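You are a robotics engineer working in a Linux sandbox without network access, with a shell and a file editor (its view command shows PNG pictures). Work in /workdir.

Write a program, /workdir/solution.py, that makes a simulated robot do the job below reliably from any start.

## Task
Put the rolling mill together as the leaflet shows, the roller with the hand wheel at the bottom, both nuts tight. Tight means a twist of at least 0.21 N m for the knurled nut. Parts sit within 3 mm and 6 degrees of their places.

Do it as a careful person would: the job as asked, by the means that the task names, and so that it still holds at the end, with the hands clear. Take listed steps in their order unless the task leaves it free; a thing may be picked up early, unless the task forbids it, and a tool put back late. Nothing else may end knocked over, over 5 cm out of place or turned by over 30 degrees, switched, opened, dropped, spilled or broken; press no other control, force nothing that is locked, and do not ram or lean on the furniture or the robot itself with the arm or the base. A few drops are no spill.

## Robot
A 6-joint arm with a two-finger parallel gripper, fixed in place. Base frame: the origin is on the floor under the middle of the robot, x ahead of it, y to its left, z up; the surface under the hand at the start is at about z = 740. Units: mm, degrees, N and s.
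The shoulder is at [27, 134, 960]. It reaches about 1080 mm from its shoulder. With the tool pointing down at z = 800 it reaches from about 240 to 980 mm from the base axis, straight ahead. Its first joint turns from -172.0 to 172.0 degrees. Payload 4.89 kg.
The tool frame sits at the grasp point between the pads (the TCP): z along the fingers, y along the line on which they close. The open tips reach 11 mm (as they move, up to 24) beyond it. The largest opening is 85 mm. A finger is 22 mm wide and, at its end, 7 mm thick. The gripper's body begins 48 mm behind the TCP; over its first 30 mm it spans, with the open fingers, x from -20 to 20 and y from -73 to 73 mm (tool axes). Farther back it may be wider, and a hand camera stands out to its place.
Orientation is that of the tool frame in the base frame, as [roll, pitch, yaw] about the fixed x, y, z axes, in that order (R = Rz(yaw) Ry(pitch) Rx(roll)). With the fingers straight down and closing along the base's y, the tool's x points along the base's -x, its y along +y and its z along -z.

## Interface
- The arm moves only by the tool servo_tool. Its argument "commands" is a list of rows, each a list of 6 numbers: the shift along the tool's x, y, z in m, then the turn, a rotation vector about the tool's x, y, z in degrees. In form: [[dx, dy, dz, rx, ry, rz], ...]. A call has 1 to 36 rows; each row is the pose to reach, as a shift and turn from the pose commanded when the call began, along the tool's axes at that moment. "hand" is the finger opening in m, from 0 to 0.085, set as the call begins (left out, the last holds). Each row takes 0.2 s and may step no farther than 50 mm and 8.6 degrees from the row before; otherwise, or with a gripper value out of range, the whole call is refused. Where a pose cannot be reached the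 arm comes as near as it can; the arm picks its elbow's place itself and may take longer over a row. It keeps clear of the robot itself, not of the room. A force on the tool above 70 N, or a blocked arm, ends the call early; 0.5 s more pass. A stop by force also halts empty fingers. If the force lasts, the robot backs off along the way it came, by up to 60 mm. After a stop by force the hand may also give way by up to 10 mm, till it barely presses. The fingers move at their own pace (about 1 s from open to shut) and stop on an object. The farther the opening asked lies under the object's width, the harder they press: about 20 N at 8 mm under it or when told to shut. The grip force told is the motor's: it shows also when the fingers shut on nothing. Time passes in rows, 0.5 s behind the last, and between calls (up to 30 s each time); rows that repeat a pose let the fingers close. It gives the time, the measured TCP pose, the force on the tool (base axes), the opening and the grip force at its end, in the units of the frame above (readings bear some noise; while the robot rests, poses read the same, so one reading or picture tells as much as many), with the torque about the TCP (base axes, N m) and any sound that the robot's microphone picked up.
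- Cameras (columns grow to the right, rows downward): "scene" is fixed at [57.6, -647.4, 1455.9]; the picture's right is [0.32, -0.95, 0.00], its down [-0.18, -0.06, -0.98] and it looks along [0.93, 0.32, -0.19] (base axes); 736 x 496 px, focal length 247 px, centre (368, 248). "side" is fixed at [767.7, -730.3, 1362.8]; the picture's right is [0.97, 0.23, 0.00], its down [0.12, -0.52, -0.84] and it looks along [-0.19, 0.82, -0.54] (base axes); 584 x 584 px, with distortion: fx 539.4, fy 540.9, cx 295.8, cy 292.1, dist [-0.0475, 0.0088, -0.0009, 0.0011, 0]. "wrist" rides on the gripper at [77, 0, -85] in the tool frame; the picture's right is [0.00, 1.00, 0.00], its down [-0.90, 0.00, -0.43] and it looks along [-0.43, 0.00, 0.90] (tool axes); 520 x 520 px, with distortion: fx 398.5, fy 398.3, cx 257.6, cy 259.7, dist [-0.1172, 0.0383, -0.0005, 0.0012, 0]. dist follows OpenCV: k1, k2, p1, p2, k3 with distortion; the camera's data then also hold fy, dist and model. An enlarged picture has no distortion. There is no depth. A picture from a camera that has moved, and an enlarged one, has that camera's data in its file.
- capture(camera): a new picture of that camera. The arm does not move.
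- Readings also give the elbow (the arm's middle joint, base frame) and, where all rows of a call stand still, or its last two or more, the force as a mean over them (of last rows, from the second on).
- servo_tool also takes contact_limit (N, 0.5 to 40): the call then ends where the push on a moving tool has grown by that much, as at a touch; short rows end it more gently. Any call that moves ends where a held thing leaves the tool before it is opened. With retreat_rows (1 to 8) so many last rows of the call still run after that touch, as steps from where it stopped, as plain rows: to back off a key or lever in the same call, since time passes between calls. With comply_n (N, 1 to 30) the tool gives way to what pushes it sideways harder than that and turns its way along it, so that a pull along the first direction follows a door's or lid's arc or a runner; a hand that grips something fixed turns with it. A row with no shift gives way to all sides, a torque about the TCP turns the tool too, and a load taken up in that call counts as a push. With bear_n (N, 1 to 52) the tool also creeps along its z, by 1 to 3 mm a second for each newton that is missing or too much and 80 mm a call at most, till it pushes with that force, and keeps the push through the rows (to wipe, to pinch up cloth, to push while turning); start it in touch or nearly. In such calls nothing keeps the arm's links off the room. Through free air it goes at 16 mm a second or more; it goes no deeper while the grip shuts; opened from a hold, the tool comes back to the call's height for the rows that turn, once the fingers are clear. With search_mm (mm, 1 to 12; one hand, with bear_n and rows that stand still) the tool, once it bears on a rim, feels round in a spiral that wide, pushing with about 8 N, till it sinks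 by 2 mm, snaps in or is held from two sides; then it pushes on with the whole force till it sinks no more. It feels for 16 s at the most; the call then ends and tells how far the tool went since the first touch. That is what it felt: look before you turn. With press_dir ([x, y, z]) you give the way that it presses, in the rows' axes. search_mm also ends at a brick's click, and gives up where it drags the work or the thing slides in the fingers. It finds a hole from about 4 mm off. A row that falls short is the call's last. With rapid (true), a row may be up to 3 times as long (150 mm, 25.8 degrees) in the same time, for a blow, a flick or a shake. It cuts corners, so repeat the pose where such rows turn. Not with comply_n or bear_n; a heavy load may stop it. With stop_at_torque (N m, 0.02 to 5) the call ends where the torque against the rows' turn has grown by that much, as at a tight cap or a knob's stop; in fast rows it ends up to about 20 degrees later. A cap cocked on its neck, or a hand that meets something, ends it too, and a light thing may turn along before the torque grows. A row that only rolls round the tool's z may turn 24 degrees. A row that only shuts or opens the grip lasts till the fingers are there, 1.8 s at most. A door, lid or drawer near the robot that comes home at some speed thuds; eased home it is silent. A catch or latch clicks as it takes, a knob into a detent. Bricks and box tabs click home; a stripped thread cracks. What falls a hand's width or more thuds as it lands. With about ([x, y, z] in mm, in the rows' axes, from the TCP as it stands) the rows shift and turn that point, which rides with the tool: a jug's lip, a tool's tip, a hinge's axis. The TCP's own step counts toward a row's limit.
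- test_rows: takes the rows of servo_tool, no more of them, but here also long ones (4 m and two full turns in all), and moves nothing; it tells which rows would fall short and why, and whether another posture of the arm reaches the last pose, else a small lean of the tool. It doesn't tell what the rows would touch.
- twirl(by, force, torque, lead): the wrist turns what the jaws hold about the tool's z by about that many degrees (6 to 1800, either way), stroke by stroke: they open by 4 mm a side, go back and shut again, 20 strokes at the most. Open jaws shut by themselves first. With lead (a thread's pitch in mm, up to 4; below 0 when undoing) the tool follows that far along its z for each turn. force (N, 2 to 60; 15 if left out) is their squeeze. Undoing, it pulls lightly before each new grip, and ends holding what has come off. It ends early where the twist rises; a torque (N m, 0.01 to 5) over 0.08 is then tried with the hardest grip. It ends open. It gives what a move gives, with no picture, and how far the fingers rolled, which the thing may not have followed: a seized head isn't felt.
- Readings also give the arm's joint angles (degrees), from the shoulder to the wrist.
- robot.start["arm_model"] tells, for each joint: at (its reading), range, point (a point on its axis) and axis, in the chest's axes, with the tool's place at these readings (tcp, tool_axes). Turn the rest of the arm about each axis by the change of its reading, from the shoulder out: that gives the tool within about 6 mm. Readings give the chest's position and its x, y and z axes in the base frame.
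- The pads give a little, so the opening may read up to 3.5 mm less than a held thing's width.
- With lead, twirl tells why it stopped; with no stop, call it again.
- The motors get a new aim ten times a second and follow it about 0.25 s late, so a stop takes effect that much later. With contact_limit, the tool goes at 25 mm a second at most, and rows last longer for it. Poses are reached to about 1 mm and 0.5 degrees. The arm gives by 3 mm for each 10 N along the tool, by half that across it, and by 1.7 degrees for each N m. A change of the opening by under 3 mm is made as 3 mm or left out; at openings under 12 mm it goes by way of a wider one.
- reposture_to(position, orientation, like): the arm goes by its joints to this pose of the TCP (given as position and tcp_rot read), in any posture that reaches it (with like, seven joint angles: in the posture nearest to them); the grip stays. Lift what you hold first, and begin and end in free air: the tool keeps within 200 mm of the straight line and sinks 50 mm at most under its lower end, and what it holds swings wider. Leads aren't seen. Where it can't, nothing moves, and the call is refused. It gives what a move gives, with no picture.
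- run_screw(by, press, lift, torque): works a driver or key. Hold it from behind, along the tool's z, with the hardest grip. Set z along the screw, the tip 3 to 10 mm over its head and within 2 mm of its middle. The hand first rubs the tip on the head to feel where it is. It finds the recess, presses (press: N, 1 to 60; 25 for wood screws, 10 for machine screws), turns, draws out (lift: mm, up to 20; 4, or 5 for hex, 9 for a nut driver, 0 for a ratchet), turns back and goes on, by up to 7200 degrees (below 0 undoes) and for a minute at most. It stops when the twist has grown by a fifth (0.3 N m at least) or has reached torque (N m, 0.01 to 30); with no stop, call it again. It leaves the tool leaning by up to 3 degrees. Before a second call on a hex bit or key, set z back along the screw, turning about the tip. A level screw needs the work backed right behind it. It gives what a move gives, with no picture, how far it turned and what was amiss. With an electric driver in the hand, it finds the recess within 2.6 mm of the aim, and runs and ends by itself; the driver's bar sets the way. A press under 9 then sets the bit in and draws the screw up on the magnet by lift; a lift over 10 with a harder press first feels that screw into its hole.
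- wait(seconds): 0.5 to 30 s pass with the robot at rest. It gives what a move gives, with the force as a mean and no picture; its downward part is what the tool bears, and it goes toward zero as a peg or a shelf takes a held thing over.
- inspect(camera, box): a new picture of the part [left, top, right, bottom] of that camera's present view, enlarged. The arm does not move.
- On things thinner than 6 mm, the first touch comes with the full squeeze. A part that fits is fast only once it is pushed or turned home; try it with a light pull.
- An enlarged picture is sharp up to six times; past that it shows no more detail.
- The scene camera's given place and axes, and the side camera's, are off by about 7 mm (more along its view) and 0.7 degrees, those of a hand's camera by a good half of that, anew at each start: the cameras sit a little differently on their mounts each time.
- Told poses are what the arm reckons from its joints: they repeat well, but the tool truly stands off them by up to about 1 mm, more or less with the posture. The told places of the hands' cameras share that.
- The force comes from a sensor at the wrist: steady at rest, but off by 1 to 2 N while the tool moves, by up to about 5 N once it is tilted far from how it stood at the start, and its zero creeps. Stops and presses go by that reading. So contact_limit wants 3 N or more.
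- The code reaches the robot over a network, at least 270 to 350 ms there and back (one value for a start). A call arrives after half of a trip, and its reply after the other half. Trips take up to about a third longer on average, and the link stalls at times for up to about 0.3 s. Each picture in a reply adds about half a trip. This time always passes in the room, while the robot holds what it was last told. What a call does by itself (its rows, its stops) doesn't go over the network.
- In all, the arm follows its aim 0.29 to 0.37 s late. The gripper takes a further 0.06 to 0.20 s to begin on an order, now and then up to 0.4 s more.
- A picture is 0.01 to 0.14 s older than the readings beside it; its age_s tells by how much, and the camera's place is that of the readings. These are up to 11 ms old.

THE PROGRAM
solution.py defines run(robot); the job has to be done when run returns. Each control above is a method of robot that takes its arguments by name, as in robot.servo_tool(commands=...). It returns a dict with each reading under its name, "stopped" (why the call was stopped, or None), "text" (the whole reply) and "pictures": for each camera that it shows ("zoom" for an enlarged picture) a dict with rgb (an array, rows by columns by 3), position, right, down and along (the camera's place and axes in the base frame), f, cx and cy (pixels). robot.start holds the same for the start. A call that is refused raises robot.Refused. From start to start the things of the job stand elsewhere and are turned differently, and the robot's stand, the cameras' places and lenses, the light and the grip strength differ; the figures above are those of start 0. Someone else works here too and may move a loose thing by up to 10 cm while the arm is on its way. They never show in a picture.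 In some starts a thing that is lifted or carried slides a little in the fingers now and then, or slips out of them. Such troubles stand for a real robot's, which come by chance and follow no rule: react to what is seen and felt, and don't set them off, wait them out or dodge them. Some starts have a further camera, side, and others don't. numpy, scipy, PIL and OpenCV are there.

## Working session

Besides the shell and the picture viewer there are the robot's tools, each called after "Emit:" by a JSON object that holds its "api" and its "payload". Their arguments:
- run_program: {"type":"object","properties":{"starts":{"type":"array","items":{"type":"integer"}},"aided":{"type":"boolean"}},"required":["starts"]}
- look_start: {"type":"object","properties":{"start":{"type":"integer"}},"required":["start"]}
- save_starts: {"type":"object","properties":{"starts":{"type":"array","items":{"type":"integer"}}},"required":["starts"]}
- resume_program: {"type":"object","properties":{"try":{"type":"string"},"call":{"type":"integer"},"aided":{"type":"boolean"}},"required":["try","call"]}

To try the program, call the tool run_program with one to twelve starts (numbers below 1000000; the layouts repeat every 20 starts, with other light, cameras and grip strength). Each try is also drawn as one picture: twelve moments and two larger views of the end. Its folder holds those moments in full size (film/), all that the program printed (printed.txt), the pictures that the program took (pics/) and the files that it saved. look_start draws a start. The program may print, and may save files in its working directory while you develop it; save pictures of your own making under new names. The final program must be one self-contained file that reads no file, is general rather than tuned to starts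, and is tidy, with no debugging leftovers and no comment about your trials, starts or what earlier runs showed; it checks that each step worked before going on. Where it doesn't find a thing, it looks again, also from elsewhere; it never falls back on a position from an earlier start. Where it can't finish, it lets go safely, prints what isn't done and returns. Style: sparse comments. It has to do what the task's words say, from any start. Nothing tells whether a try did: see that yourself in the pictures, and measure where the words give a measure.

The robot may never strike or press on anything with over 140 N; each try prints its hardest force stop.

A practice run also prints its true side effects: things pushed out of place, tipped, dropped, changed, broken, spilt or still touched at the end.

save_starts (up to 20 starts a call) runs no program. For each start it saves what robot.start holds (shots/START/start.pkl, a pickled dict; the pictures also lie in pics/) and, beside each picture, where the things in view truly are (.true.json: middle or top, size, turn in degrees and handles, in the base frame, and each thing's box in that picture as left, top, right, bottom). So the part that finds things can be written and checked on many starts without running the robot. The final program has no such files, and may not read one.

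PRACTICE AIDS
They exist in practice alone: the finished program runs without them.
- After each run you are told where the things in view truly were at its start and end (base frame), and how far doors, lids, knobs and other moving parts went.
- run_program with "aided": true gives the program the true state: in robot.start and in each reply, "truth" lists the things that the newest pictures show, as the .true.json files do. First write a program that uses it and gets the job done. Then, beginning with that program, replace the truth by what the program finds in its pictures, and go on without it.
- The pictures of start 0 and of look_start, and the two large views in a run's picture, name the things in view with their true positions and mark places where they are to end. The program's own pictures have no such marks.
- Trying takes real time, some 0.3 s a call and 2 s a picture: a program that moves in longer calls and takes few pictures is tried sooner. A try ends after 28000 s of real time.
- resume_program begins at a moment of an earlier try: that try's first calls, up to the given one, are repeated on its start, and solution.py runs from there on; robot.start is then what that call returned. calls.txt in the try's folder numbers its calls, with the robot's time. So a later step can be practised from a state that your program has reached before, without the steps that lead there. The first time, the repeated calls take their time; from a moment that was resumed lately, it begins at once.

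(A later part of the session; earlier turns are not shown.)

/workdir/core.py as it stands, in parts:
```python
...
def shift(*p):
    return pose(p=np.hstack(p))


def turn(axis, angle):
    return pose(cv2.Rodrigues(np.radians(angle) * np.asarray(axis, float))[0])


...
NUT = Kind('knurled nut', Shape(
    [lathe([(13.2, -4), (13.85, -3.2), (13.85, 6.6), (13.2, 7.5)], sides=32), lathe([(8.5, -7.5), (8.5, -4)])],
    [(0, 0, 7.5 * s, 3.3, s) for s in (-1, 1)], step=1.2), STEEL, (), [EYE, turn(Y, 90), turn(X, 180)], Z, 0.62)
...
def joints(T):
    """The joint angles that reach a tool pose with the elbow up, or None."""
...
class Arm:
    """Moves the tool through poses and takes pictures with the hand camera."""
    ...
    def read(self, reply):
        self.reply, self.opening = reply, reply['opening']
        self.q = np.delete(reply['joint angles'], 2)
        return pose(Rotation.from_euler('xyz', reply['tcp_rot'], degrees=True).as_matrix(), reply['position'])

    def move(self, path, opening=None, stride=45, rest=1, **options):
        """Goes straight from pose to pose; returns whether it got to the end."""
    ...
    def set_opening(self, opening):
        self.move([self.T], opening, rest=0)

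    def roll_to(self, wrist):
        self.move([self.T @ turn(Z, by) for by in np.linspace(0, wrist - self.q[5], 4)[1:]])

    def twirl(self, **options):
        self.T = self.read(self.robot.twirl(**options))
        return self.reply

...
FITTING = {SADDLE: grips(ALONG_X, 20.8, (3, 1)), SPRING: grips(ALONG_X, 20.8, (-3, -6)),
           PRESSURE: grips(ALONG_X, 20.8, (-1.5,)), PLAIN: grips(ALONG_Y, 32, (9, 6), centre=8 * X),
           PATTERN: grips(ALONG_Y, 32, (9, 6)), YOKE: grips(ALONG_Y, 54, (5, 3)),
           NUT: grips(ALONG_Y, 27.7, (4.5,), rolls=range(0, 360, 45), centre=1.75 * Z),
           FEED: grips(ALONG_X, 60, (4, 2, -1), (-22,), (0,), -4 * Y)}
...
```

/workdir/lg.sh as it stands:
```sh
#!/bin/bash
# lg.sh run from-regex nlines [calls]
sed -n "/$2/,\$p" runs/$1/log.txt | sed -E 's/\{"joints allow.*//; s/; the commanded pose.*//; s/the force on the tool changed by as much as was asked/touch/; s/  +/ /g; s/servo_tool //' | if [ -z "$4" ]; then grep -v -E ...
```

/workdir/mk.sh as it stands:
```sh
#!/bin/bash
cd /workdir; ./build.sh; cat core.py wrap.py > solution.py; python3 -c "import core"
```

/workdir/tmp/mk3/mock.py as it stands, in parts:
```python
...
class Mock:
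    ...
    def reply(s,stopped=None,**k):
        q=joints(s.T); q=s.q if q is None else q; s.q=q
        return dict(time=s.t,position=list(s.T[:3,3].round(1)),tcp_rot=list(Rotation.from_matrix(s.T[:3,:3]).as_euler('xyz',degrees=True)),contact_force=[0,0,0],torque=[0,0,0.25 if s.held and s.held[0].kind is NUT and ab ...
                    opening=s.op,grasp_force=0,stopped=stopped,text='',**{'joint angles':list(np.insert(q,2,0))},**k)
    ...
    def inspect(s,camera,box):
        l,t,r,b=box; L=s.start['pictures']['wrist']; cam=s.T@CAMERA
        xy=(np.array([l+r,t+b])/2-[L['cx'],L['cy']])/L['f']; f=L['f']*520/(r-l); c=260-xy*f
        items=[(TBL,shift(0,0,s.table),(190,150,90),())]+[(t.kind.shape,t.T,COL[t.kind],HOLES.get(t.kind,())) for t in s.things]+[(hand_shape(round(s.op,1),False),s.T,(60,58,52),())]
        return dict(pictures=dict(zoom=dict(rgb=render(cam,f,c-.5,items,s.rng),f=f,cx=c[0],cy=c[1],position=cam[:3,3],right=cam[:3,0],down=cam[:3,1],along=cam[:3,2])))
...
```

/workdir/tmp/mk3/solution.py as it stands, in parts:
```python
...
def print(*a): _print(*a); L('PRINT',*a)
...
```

```bash
cd /workdir && ls runs | grep -E "^0(0[3-8]|1[01])" | tr '\n' ' '; echo; for r in runs/010* runs/011*; do echo $r; cut -c1-420 $r/printed.txt | head -24; done; ./lg.sh 013_start145 'approach: knurled' 200 1 | grep -E "twirl|tq=|tighten" | sed -E 's/.*F=(\[[^]]*\]).*g=([0-9.]+) tq=([-0-9.]+).*/\3/' | tr '\n' ' ' | cut -c1-1500
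```

```text
003_start1 004_start1 005_start1 006_start102 006_start111 007_start100 007_start101 007_start103 007_start104 007_start105 007_start106 007_start107 007_start108 007_start109 007_start110 007_start111 007_start112 008_start0 008_start3 010_start121 010_start125 010_start130 010_start131 011_start121 
runs/010_start121
PROFILE stroke 0 zero 0.000 op 27.3 g 19.7: -0.010 -0.010 0.050 0.040 -0.060 0.010 0.010 0.000 0.030 0.000 0.040
PROFILE stroke 1 zero 0.000 op 27.5 g 19.8: -0.030 0.040 -0.020 0.040 0.050 0.050 0.040 0.010 0.010 0.040 0.020
PROFILE stroke 2 zero 0.000 op 27.9 g 20.0: -0.020 0.020 0.020 0.030 0.060 0.050 0.000 0.000 0.030 0.050 0.020
PROFILE stroke 3 zero 0.000 op 27.9 g 20.0: 0.000 0.060 0.020 0.050 0.050 0.040 0.030 0.040 0.040 0.000 0.030
PROFILE stroke 4 zero -0.010 op 27.9 g 20.4: 0.020 0.040 0.050 0.040 0.040 0.020 0.030 0.090 0.140 0.160 0.160
PROFILE stroke 5 zero 0.000 op 27.5 g 19.4: 0.090 0.160 0.030 0.230 0.130 0.050 0.220 0.120 0.010 0.240 0.150
HOLD 0.090 0.090 0.060
STOP_AT False stopped in row 6: the torque grew by the amount asked; the commanded pose is now the measured one -0.100 -21.2
TWIRL 0.22 the twist at the wrist rose to the torque asked for 171.0 4
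TWIRL 0.27 None 200.0 3
UNDO -0.150 -0.120 -0.140 -0.170 -0.140 -0.140 -0.150 -0.160 -0.090 -0.120 -0.060 -0.030 -0.240 -0.200 -0.100 -0.120 -0.060 -0.060 -0.040 -0.050 -0.050 -0.040
The mill is put together and both nuts are tight.
runs/010_start125
PROFILE stroke 0 zero -0.010 op 27.1 g 31.1: -0.020 0.000 -0.030 -0.010 0.040 -0.020 0.020 0.030 0.020 0.020 0.030
PROFILE stroke 1 zero 0.000 op 28.1 g 30.7: -0.010 0.030 0.040 0.020 0.030 0.040 0.030 0.030 -0.010 0.030 0.030
PROFILE stroke 2 zero 0.000 op 28.1 g 30.4: 0.010 0.030 0.030 0.040 0.030 0.040 0.030 0.030 0.030 0.030 0.030
PROFILE stroke 3 zero 0.000 op 28.1 g 30.8: 0.010 -0.010 0.010 0.020 0.010 0.010 0.010 0.020 0.010 0.020 0.020
PROFILE stroke 4 zero 0.000 op 27.1 g 31.2: 0.000 0.010 0.030 0.020 0.030 0.030 0.120 0.240 0.240 0.140 -0.010
PROFILE stroke 5 zero -0.010 op 28.1 g 31.1: -0.040 0.020 0.310 0.200 0.000 0.290 0.220 0.040 0.360 0.170 0.020
HOLD -0.040 -0.050 -0.050
STOP_AT False stopped in row 3: the torque grew by the amount asked; the commanded pose is now the measured one 0.010 -29.8
TWIRL 0.22 the twist at the wrist rose to the torque asked for 0.0 2
TWIRL 0.27 the twist at the wrist rose to the torque asked for 180.0 4
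UNDO -0.050 -0.100 -0.140 -0.140 -0.220 -0.230 -0.230 -0.300 -0.290 -0.280 -0.240 -0.080 -0.110 -0.030 -0.030 -0.040 -0.040 -0.030 -0.040 -0.030 -0.030 -0.040
The mill is put together and both nuts are tight.
runs/010_start130
PROFILE stroke 0 zero 0.000 op 27.7 g 21.8: 0.000 0.020 -0.010 -0.020 0.010 -0.050 0.030 0.040 0.010 0.030 0.040
PROFILE stroke 1 zero 0.000 op 28.1 g 21.9: 0.010 0.000 0.050 0.050 0.050 0.050 0.040 0.040 0.040 0.030 -0.030
PROFILE stroke 2 zero 0.010 op 28.1 g 21.5: 0.000 0.030 0.040 0.040 0.030 0.030 0.030 0.030 0.040 0.030 0.040
PROFILE stroke 3 zero 0.020 op 27.7 g 21.6: 0.000 0.030 0.030 0.030 0.030 0.010 0.030 0.030 0.030 0.020 0.020
PROFILE stroke 4 zero 0.000 op 27.3 g 21.6: -0.020 0.040 0.050 0.020 0.030 0.040 0.140 0.240 0.250 0.160 0.030
PROFILE stroke 5 zero 0.020 op 28.1 g 21.9: 0.010 -0.020 0.210 0.140 0.000 0.250 0.160 0.010 0.220 0.120 0.030
HOLD -0.020 -0.030 -0.060
STOP_AT False stopped in row 15: the torque grew by the amount asked; the commanded pose is now the measured one -0.180 -4.4
TWIRL 0.22 the twist at the wrist rose to the torque asked for 0.0 2
TWIRL 0.27 None 200.0 4
UNDO -0.070 -0.080 -0.080 -0.130 -0.190 -0.240 -0.210 -0.260 -0.170 -0.310 -0.210 -0.150 -0.130 -0.070 -0.090 -0.290 -0.180 -0.140 -0.110 -0.070 -0.040 -0.050
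The mill is put together and both nuts are tight.
runs/010_start131
PROFILE stroke 0 zero -0.020 op 27.6 g 43.9: -0.010 -0.010 0.040 0.050 0.050 0.050 -0.020 0.030 0.030 0.030 0.040
PROFILE stroke 1 zero -0.010 op 27.9 g 43.2: -0.040 0.010 0.010 0.030 0.030 0.020 0.030 0.030 0.030 0.020 0.040
PROFILE stroke 2 zero -0.010 op 27.9 g 43.7: 0.010 0.020 0.030 0.030 0.030 0.040 0.010 0.020 -0.010 0.010 0.040
PROFILE stroke 3 zero 0.000 op 27.2 g 43.6: -0.010 0.010 0.020 0.010 0.010 0.020 0.030 0.020 0.030 0.000 0.020
PROFILE stroke 4 zero -0.010 op 27.6 g 43.5: 0.000 0.020 0.020 0.050 0.190 0.260 0.440 0.490 0.370 0.130 0.450
PROFILE stroke 5 zero -0.010 op 27.6 g 43.8: -0.080 0.430 0.350 0.060 0.330 0.320 0.190 0.360 0.400 0.250 0.310
HOLD 0.220 0.140 0.100
STOP_AT False stopped in row 2: the torque grew by the amount asked; the commanded pose is now the measured one -0.300 -29.2
TWIRL 0.22 the twist at the wrist rose to the torque asked for 0.0 2
TWIRL 0.27 the twist at the wrist rose to the torque asked for 18.0 2
UNDO -0.250 -0.270 -0.210 -0.180 -0.130 -0.180 -0.070 -0.110 -0.060 -0.140 -0.390 -0.320 -0.280 -0.230 -0.200 -0.080 -0.100 -0.050 -0.040 -0.030 -0.030 -0.030
The mill is put together and both nuts are tight.
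runs/011_start121
start (-124.0, 869.0) 146.4 [589.8, 197.0, 890.7]
twirl {'by': 700, 'force': 20, 'lead': 1} it turns too hard, or the strokes slip, at about 0.30 N m 229.0 4 yaw (8.0, 868.0) q6 -44.8 [589.8, 196.8, 890.6]
steps 0.02/8 0.00/8 0.14/8 0.24/8 0.18/8 0.16/8 0.15/7 0.11/7 0.12/7 0.09/7 0.07/7 0.00/7 0.13/7 0.24/7 0.25/7 0.19/7 g 20.5 [0.2, -0.4, 0.9]
slow None (6.0, 868.0)
mid None (6.0, 868.0)
mid None (6.0, 868.0)
fast None (4.0, 868.0)
fast None (3.0, 868.0)
rapid None (3.0, 868.0)
row 1 steps farther than a row can; nothing moved
twirl {'by': 400, 'force': 60, 'torque': 0.4, 'lead': 0.01}  400.0 3 yaw (2.0, 868.0) q6 106.6 [589.9, 196.6, 890.5]
 [220] twirl 0 {'by': 1800, 'force': 20, 'lead': 1} t=522 p=[695.6, 90.3, 892.9] F=[-1.0, 0.0, 0.2] op=42.5 g=0.0 {'fingers rolled': 1060.0, 'strokes': 7}  [222] twirl 0 {'by': 1800, 'force': 20, 'lead': 1} t=587 p=[695.4, 90.4, 891.4] F=[-0.9, -0.8, 1.1] op=41.6 g=0.1 {'fingers rolled': 900.0, 'strokes': 6}  [224] twirl 0 {'by': 1800, 'force': 20, 'lead': 1} t=655 p=[695.6, 90.5, 890.0] F=[-0.9, -0.8, 0.2] op=41.6 g=0.0 {'fingers rolled': 430.0, 'strokes': 8}  [226] twirl 0 {'by': 1800, 'force': 20, 'lead': 1} t=705 p=[695.1, 90.7, 889.4] F=[-0.4, -0.9, 0.8] op=42.0 g=0.1 STOP it turns too hard, or the strokes slip, at about 0 0.04 0.12 0.1 0.08 0.06 0.03 -0.02 0.13 0.22 0.28 0.26 0.21 0.21 0.17 0.15 0.08 0.06 0.06 -0.03 0.07 0.19 0.28 0.27 0.21 0.21 -0.01 tighten: 0.28  [270] twirl 0 {'by': 1800, 'force': 20, 'lead': 1} t=837 p=[728.0, 4.6, 893.8] F=[-0.1, -0.7, 0.1] op=42.0 g=0.0 {'fingers rolled': 1060.0, 'strokes': 7}  [272] twirl 0 {'by': 1800, 'force': 20, 'lead': 1} t=901 p=[727.9, 4.4, 890.9] F=[-0.1, -0.9, -0.1] op=42.0 g=0.0 {'fingers rolled': 900.0, 'strokes': 6}  [274] twirl 0 {'by': 1800, 'force': 20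, 'lead': 1} t=981 p=[727.9, 4.7, 888.2] F=[-0.2, -0.4, -0.6] op=42.5 g=0.0 {'fingers rolled': 618.0, 'strokes': 9}  [276] twirl 0 {'by': 1800, 'force': 20, 'lead': 1} t=1067 p=[727.9, 4.2, 887.9] F=[0.3, 0.2, -0.8] op=41.6 g=0.1 STOP it turns too hard, or the strokes slip, at about 0. -0.01 0.12 0.08 0.04 0.0 0.07 0.18 0.27 0.27 0.26 0.16 0.19 0.12 0.12 0.1 0.07 0.0
```

```bash
cd /workdir && cat core.py - > solution.py <<'EOF'

def run(robot):
    arm=Arm.__new__(Arm); arm.robot=robot; arm.T=arm.read(robot.wait(seconds=0.5))
    def nuts():
        r=robot.inspect(camera='wrist',box=[0,0,520,520])
        return [t for t in r['truth'] if t['name']=='knurled nut']
    N=nuts(); print([(n['centre'],n['yaw']) for n in N])
    for n in N[::-1]:
        c=np.array(n['centre'],float)
        def yaw(): return (min(nuts(),key=lambda m:np.linalg.norm(c-m['centre']))['yaw']-n['yaw']+180)%360-180
        Ts=[shift(c)@turn(Z,a)@FITTING[NUT][0].tool for a in range(0,360,15)]
        T=min((T for T in Ts if joints(T) is not None),key=lambda T:abs(joints(T)[5]-np.clip(arm.q[5],-30,60)))
        arm.move([shift(90*Z)@T],40); arm.move([T],stride=5,contact_limit=6)
        idle=arm.reply; arm.set_opening(13); out=[]
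        def step(a):
            push=np.subtract(arm.reply['contact_force'],idle['contact_force'])
            arm.move([shift(np.clip(0.06*push[:2],-0.4,0.4),0)@arm.T@turn(Z,a)])
            return arm.reply['torque'][2]-idle['torque'][2]
        for _ in range(4): step(0)
        for _ in range(40):
            t=step(-3); y=yaw(); out.append(f"{t:.2f}/{y:.0f}")
            if y>40: break
        print('undo',*out); out=[]
        arm.set_opening(42); arm.set_opening(13)
        for _ in range(44):
            t=step(2.5); y=yaw(); out.append(f"{t:.2f}/{y:.0f}")
        print('do',*out)
        arm.set_opening(42)
        for _ in range(2):
            r=arm.twirl(by=400,force=60,torque=0.4); print('twirl',r['stopped'],r['fingers rolled'],r['strokes'],yaw(),r['position'])
        arm.move([shift(90*Z)@arm.T]); arm.roll_to(0)
EOF
```

```text
(no output)
```

Emit:
{"api": "resume_program", "payload": {"try": "013_start145", "call": 327, "aided": true}}

```text
start 145: the program ran to its end; ended at 1594 s after 326 calls; force stops 0; side effects: none; picture: runs/015_start145/film.png
truly, at the start (base frame, mm): bronze saddle middle [950.0, -189.0, 756.0], turned 76.0 degrees; bronze saddle middle [809.0, -4.0, 758.0], turned 116.0 degrees; spring block middle [581.0, -91.0, 765.0], turned 90.0 degrees; spring block middle [884.0, -1.0, 765.0], turned -141.0 degrees; pressure block middle [718.0, -103.0, 759.0], turned -124.0 degrees; pressure block middle [871.0, 49.0, 755.0], turned -35.0 degrees; plain roller middle [611.0, 227.0, 780.0], turned -136.0 degrees; pattern roller middle [542.0, 175.0, 780.0], turned -135.0 degrees; mill yoke middle [496.0, 100.0, 764.0], turned -45.0 degrees; feed table middle [829.0, -204.0, 763.0], turned -45.0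 degrees; knurled nut middle [728.0, -173.0, 756.0], turned 165.0 degrees; knurled nut middle [746.0, -250.0, 756.0], turned 41.0 degrees; mill frame middle [705.0, 40.0, 808.0], turned -45.0 degrees; beige job board middle [680.0, 16.0, 760.0], turned -45.0 degrees
truly, at the end (base frame, mm): bronze saddle middle [741.0, 18.0, 788.0], turned 134.0 degrees; bronze saddle middle [682.0, 78.0, 788.0], turned 134.0 degrees; spring block middle [682.0, 78.0, 813.0], turned 135.0 degrees; spring block middle [741.0, 18.0, 813.0], turned 134.0 degrees; pressure block middle [682.0, 78.0, 840.0], turned -45.0 degrees; pressure block middle [741.0, 18.0, 840.0], turned -46.0 degrees; plain roller middle [720.0, 40.0, 796.0], turned -148.0 degrees; pattern roller middle [712.0, 48.0, 829.0], turned -138.0 degrees; mill yoke middle [712.0, 48.0, 856.0], turned -45.0 degrees; feed table middle [682.0, 19.0, 809.0], turned -46.0 degrees; knurled nut middle [696.0, 91.0, 868.0], turned 171.0 degrees; knurled nut middle [728.0, 5.0, 868.0], turned 47.0 degrees; mill frame middle [705.0, 41.0, 808.0], turned -45.0 degrees; beige job board middle [680.0, 16.0, 760.0], turned -45.0 degrees; rolling mill leaflet middle [883.0, 235.0, 873.0], turned -44.0 degrees
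[([696.0, 91.0, 868.0], 171.0), ([728.0, 4.0, 868.0], 48.0)]
undo -0.18/0 -0.14/0 -0.07/0 -0.03/0 0.00/0 -0.13/0 -0.26/0 -0.29/1 -0.21/1 -0.18/1 -0.19/1 -0.13/1 -0.12/2 -0.09/2 -0.02/2 -0.06/2 -0.17/2 -0.28/3 -0.26/5 -0.21/8 -0.15/11 -0.12/14 -0.11/18 -0.06/21 -0.07/24 -0.05/27 -0.01/30 -0.04/33 -0.04/36 -0.05/39 -0.04/42
do -0.01/40 0.02/38 -0.02/35 0.00/33 0.00/30 0.00/28 0.01/25 0.03/23 0.03/21 0.07/19 0.06/17 0.08/15 0.13/13 0.17/11 0.18/9 0.22/7 0.25/5 0.24/5 0.20/4 0.21/4 0.16/3 0.13/3 0.10/3 0.07/3 0.06/3 0.04/3 -0.04/3 0.03/3 0.16/3 0.22/3 0.23/3 0.23/2 0.20/2 0.14/2 0.14/2 0.14/2 0.05/2 0.01/2 0.00/2 -0.03/2 0.11/2 0.19/2 0.18/1 0.21/1
twirl None 400.0 4 0.0 [727.9, 4.0, 888.7]
twirl None 400.0 4 -1.0 [727.8, 4.4, 888.2]
undo 0.00/0 -0.12/1 -0.24/1 -0.30/1 -0.20/1 -0.17/2 -0.19/2 -0.16/2 -0.07/2 -0.06/2 -0.07/2 -0.07/2 -0.17/2 -0.27/2 -0.21/5 -0.21/8 -0.14/11 -0.17/14 -0.09/17 -0.07/21 -0.05/24 -0.05/27 -0.05/30 -0.03/33 -0.04/36 -0.04/39 -0.05/42
do 0.01/40 -0.01/38 0.00/35 0.00/33 0.01/30 0.01/28 0.03/25 0.02/23 0.05/21 0.09/19 0.08/17 0.15/15 0.15/13 0.16/11 0.23/9 0.27/8 0.23/6 0.23/4 0.23/4 0.21/4 0.19/4 0.17/4 0.14/4 0.10/4 0.06/4 0.03/4 -0.04/4 0.07/4 0.17/4 0.26/3 0.22/3 0.18/3 0.15/3 0.16/3 0.10/3 0.11/3 0.09/3 0.06/3 -0.03/3 0.04/3 0.15/2 0.19/2 0.24/2 0.26/2
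twirl None 400.0 4 1.0 [695.7, 91.4, 888.8]
twirl None 400.0 4 0.0 [695.9, 91.4, 888.3]
```

```bash
cd /workdir && ./mk.sh && cat runs/009*/printed.txt runs/012*/printed.txt runs/013*/printed.txt | grep -i "anew" | sort | uniq -c | sort -rn; for r in runs/012* runs/013*; do grep -B2 "PRINT.*slipped" $r/log.txt | grep -E "^  \[" | sed -E 's/\{"joints.*//' | awk -v r=$r 'NR%2==1{print substr(r,6), $0}' | cut -c1-200; done
```

```text
     18 Starting the step anew: no knurled nut was found that the hand has room to take.
      8 Starting the step anew: the pressure block slipped out of the fingers.
      7 Starting the step anew: the feed table could not be turned upright.
      7 Starting the step anew: no yoke was found that the hand has room to take.
      7 Starting the step anew: no pressure block was found that the hand has room to take.
      6 Starting the step anew: the knurled nut is no longer where it was.
      6 Starting the step anew: the fingers did not get hold of the pressure block.
      5 Starting the step anew: the spring block slipped out of the fingers.
      5 Starting the step anew: the spring block could not be turned upright.
      5 Starting the step anew: the knurled nut slipped out of the fingers.
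      5 Starting the step anew: the bronze saddle slipped out of the fingers.
      3 Starting the step anew: the knurled nut has slid too far in the fingers.
      2 Starting the step anew: the hand could not line up with the knurled nut.
      2 Starting the step anew: the fingers did not get hold of the spring block.
      2 Starting the step anew: the feed table slipped out of the fingers.
      1 Starting the step anew: the spring block is no longer where it was.
      1 Starting the step anew: the fingers did not get hold of the knurled nut.
      1 Starting the step anew: the fingers did not get hold of the bronze saddle.
      1 Starting the step anew: the feed table has slid too far in the fingers.
012_start138   [97] servo_tool 9 {'contact_limit': 20} t=289 p=[917.9, -159.5, 821.0] F=[1.0, 0.5, -0.2] op=7.6 g=0.0 STOP stopped in row 6: the held thing left the tool; the commanded pose is now the
012_start138   [129] servo_tool 19 {} t=363 p=[811.4, -261.2, 873.7] F=[1.0, 0.6, 0.2] op=6.4 g=0.1 STOP stopped in row 5: the held thing left the tool; the commanded pose is now the measured one {'st
012_start142   [55] servo_tool 21 {} t=181 p=[562.4, -358.8, 841.8] F=[0.4, -0.4, 0.9] op=6.0 g=0.1 STOP stopped in row 4: the held thing left the tool; the commanded pose is now the measured one {'st
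012_start142   [200] servo_tool 10 {} t=510 p=[644.6, -148.9, 919.8] F=[0.1, 0.2, -0.1] op=7.3 g=0.0 STOP stopped in row 7: the held thing left the tool; the commanded pose is now the measured one {'h
012_start142   [307] servo_tool 9 {'contact_limit': 20} t=934 p=[525.2, -219.1, 817.3] F=[0.6, 0.1, 0.1] op=13.5 g=0.0 STOP stopped in row 9: the held thing left the tool; the commanded pose is now th
012_start143   [82] servo_tool 5 {} t=240 p=[639.3, -117.5, 876.6] F=[-0.4, -0.1, 0.9] op=7.8 g=0.0  
013_start146   [31] servo_tool 15 {} t=71 p=[704.4, -25.0, 870.4] F=[0.8, -0.3, 0.0] op=6.0 g=0.1 STOP stopped in row 5: the held thing left the tool; the commanded pose is now the measured one {'stop
013_start146   [126] servo_tool 9 {'contact_limit': 20} t=280 p=[882.7, -277.4, 819.5] F=[0.8, -0.1, -0.5] op=6.4 g=0.0 STOP stopped in row 6: the held thing left the tool; the commanded pose is now t
013_start146   [188] servo_tool 15 {} t=411 p=[798.6, -117.4, 863.3] F=[0.2, -0.5, -0.4] op=6.9 g=0.0 STOP stopped in row 4: the held thing left the tool; the commanded pose is now the measured one {'
013_start147   [34] servo_tool 9 {'contact_limit': 20} t=77 p=[293.5, -485.7, 818.4] F=[-0.6, -0.5, -0.4] op=7.1 g=0.1 STOP stopped in row 9: the held thing left the tool; the commanded pose is now th
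013_start148   [97] servo_tool 17 {} t=220 p=[811.4, 79.3, 881.0] F=[0.4, -0.1, -1.0] op=7.1 g=0.1 STOP stopped in row 5: the held thing left the tool; the commanded pose is now the measured one {'sto
013_start148   [180] servo_tool 9 {'contact_limit': 20} t=400 p=[764.4, 143.5, 819.5] F=[0.5, 0.3, -1.9] op=7.7 g=0.0 STOP stopped in row 7: the held thing left the tool; the commanded pose is now the
013_start148   [208] servo_tool 16 {} t=457 p=[771.4, -10.4, 891.6] F=[0.2, 0.4, -1.4] op=6.5 g=0.0 STOP stopped in row 10: the held thing left the tool; the commanded pose is now the measured one {'s
013_start150   [252] servo_tool 10 {} t=715 p=[627.6, 54.9, 859.9] F=[-0.4, -0.6, -0.7] op=13.2 g=0.1 STOP stopped in row 3: the held thing left the tool; the commanded pose is now the measured one {'
013_start150   [265] servo_tool 11 {} t=739 p=[693.9, 68.9, 923.0] F=[-0.5, -0.6, -0.6] op=13.7 g=0.0 STOP stopped in row 9: the held thing left the tool; the commanded pose is now the measured one {'
013_start153   [143] servo_tool 17 {} t=316 p=[658.0, -77.4, 896.3] F=[-0.6, 0.2, 0.3] op=6.1 g=0.1 STOP stopped in row 7: the held thing left the tool; the commanded pose is now the measured one {'he
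013_start153   [220] servo_tool 9 {'contact_limit': 20} t=470 p=[547.2, -78.4, 819.2] F=[-0.4, 0.7, 0.6] op=13.7 g=0.0 STOP stopped in row 9: the held thing left the tool; the commanded pose is now th
```

```bash
cd /workdir && export OMP_NUM_THREADS=1 OPENBLAS_NUM_THREADS=1; (timeout 500 python3 mock.py 2 0 0 0 | tail -3| cut -c1-200) & (timeout 500 python3 mock.py 5 0.3 0.1 0.3 | tail -4 | cut -c1-200); wait; rm -rf tmp/src_v5 && cp -r src tmp/src_v5 && ./mk.sh
```

```text
[]
robot 800.3999999999992 real 99.03913474082947
[np.float64(0.0), np.float64(0.0), np.float64(0.0), np.float64(0.0), np.float64(0.0), np.float64(0.0), np.float64(0.0), np.float64(0.0), np.float64(0.0), np.float64(0.0), np.float64(0.0), np.float64(0
The mill is put together.
['slip', 'bronze saddle lies at [ 301. -114.   25.]', 'slide', 'slide', 'slide', 'slide', 'slide', 'slip', 'spring block lies at [104.   5.  17.]', 'spring block lies at [151. -90.  17.]', 'slide', 's
robot 1101.0000000000011 real 201.3534550666809
[np.float64(0.0), np.float64(0.0), np.float64(0.0), np.float64(0.0), np.float64(0.0), np.float64(0.0), np.float64(0.0), np.float64(0.0), np.float64(0.0), np.float64(0.0), np.float64(0.0), np.float64(0
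```

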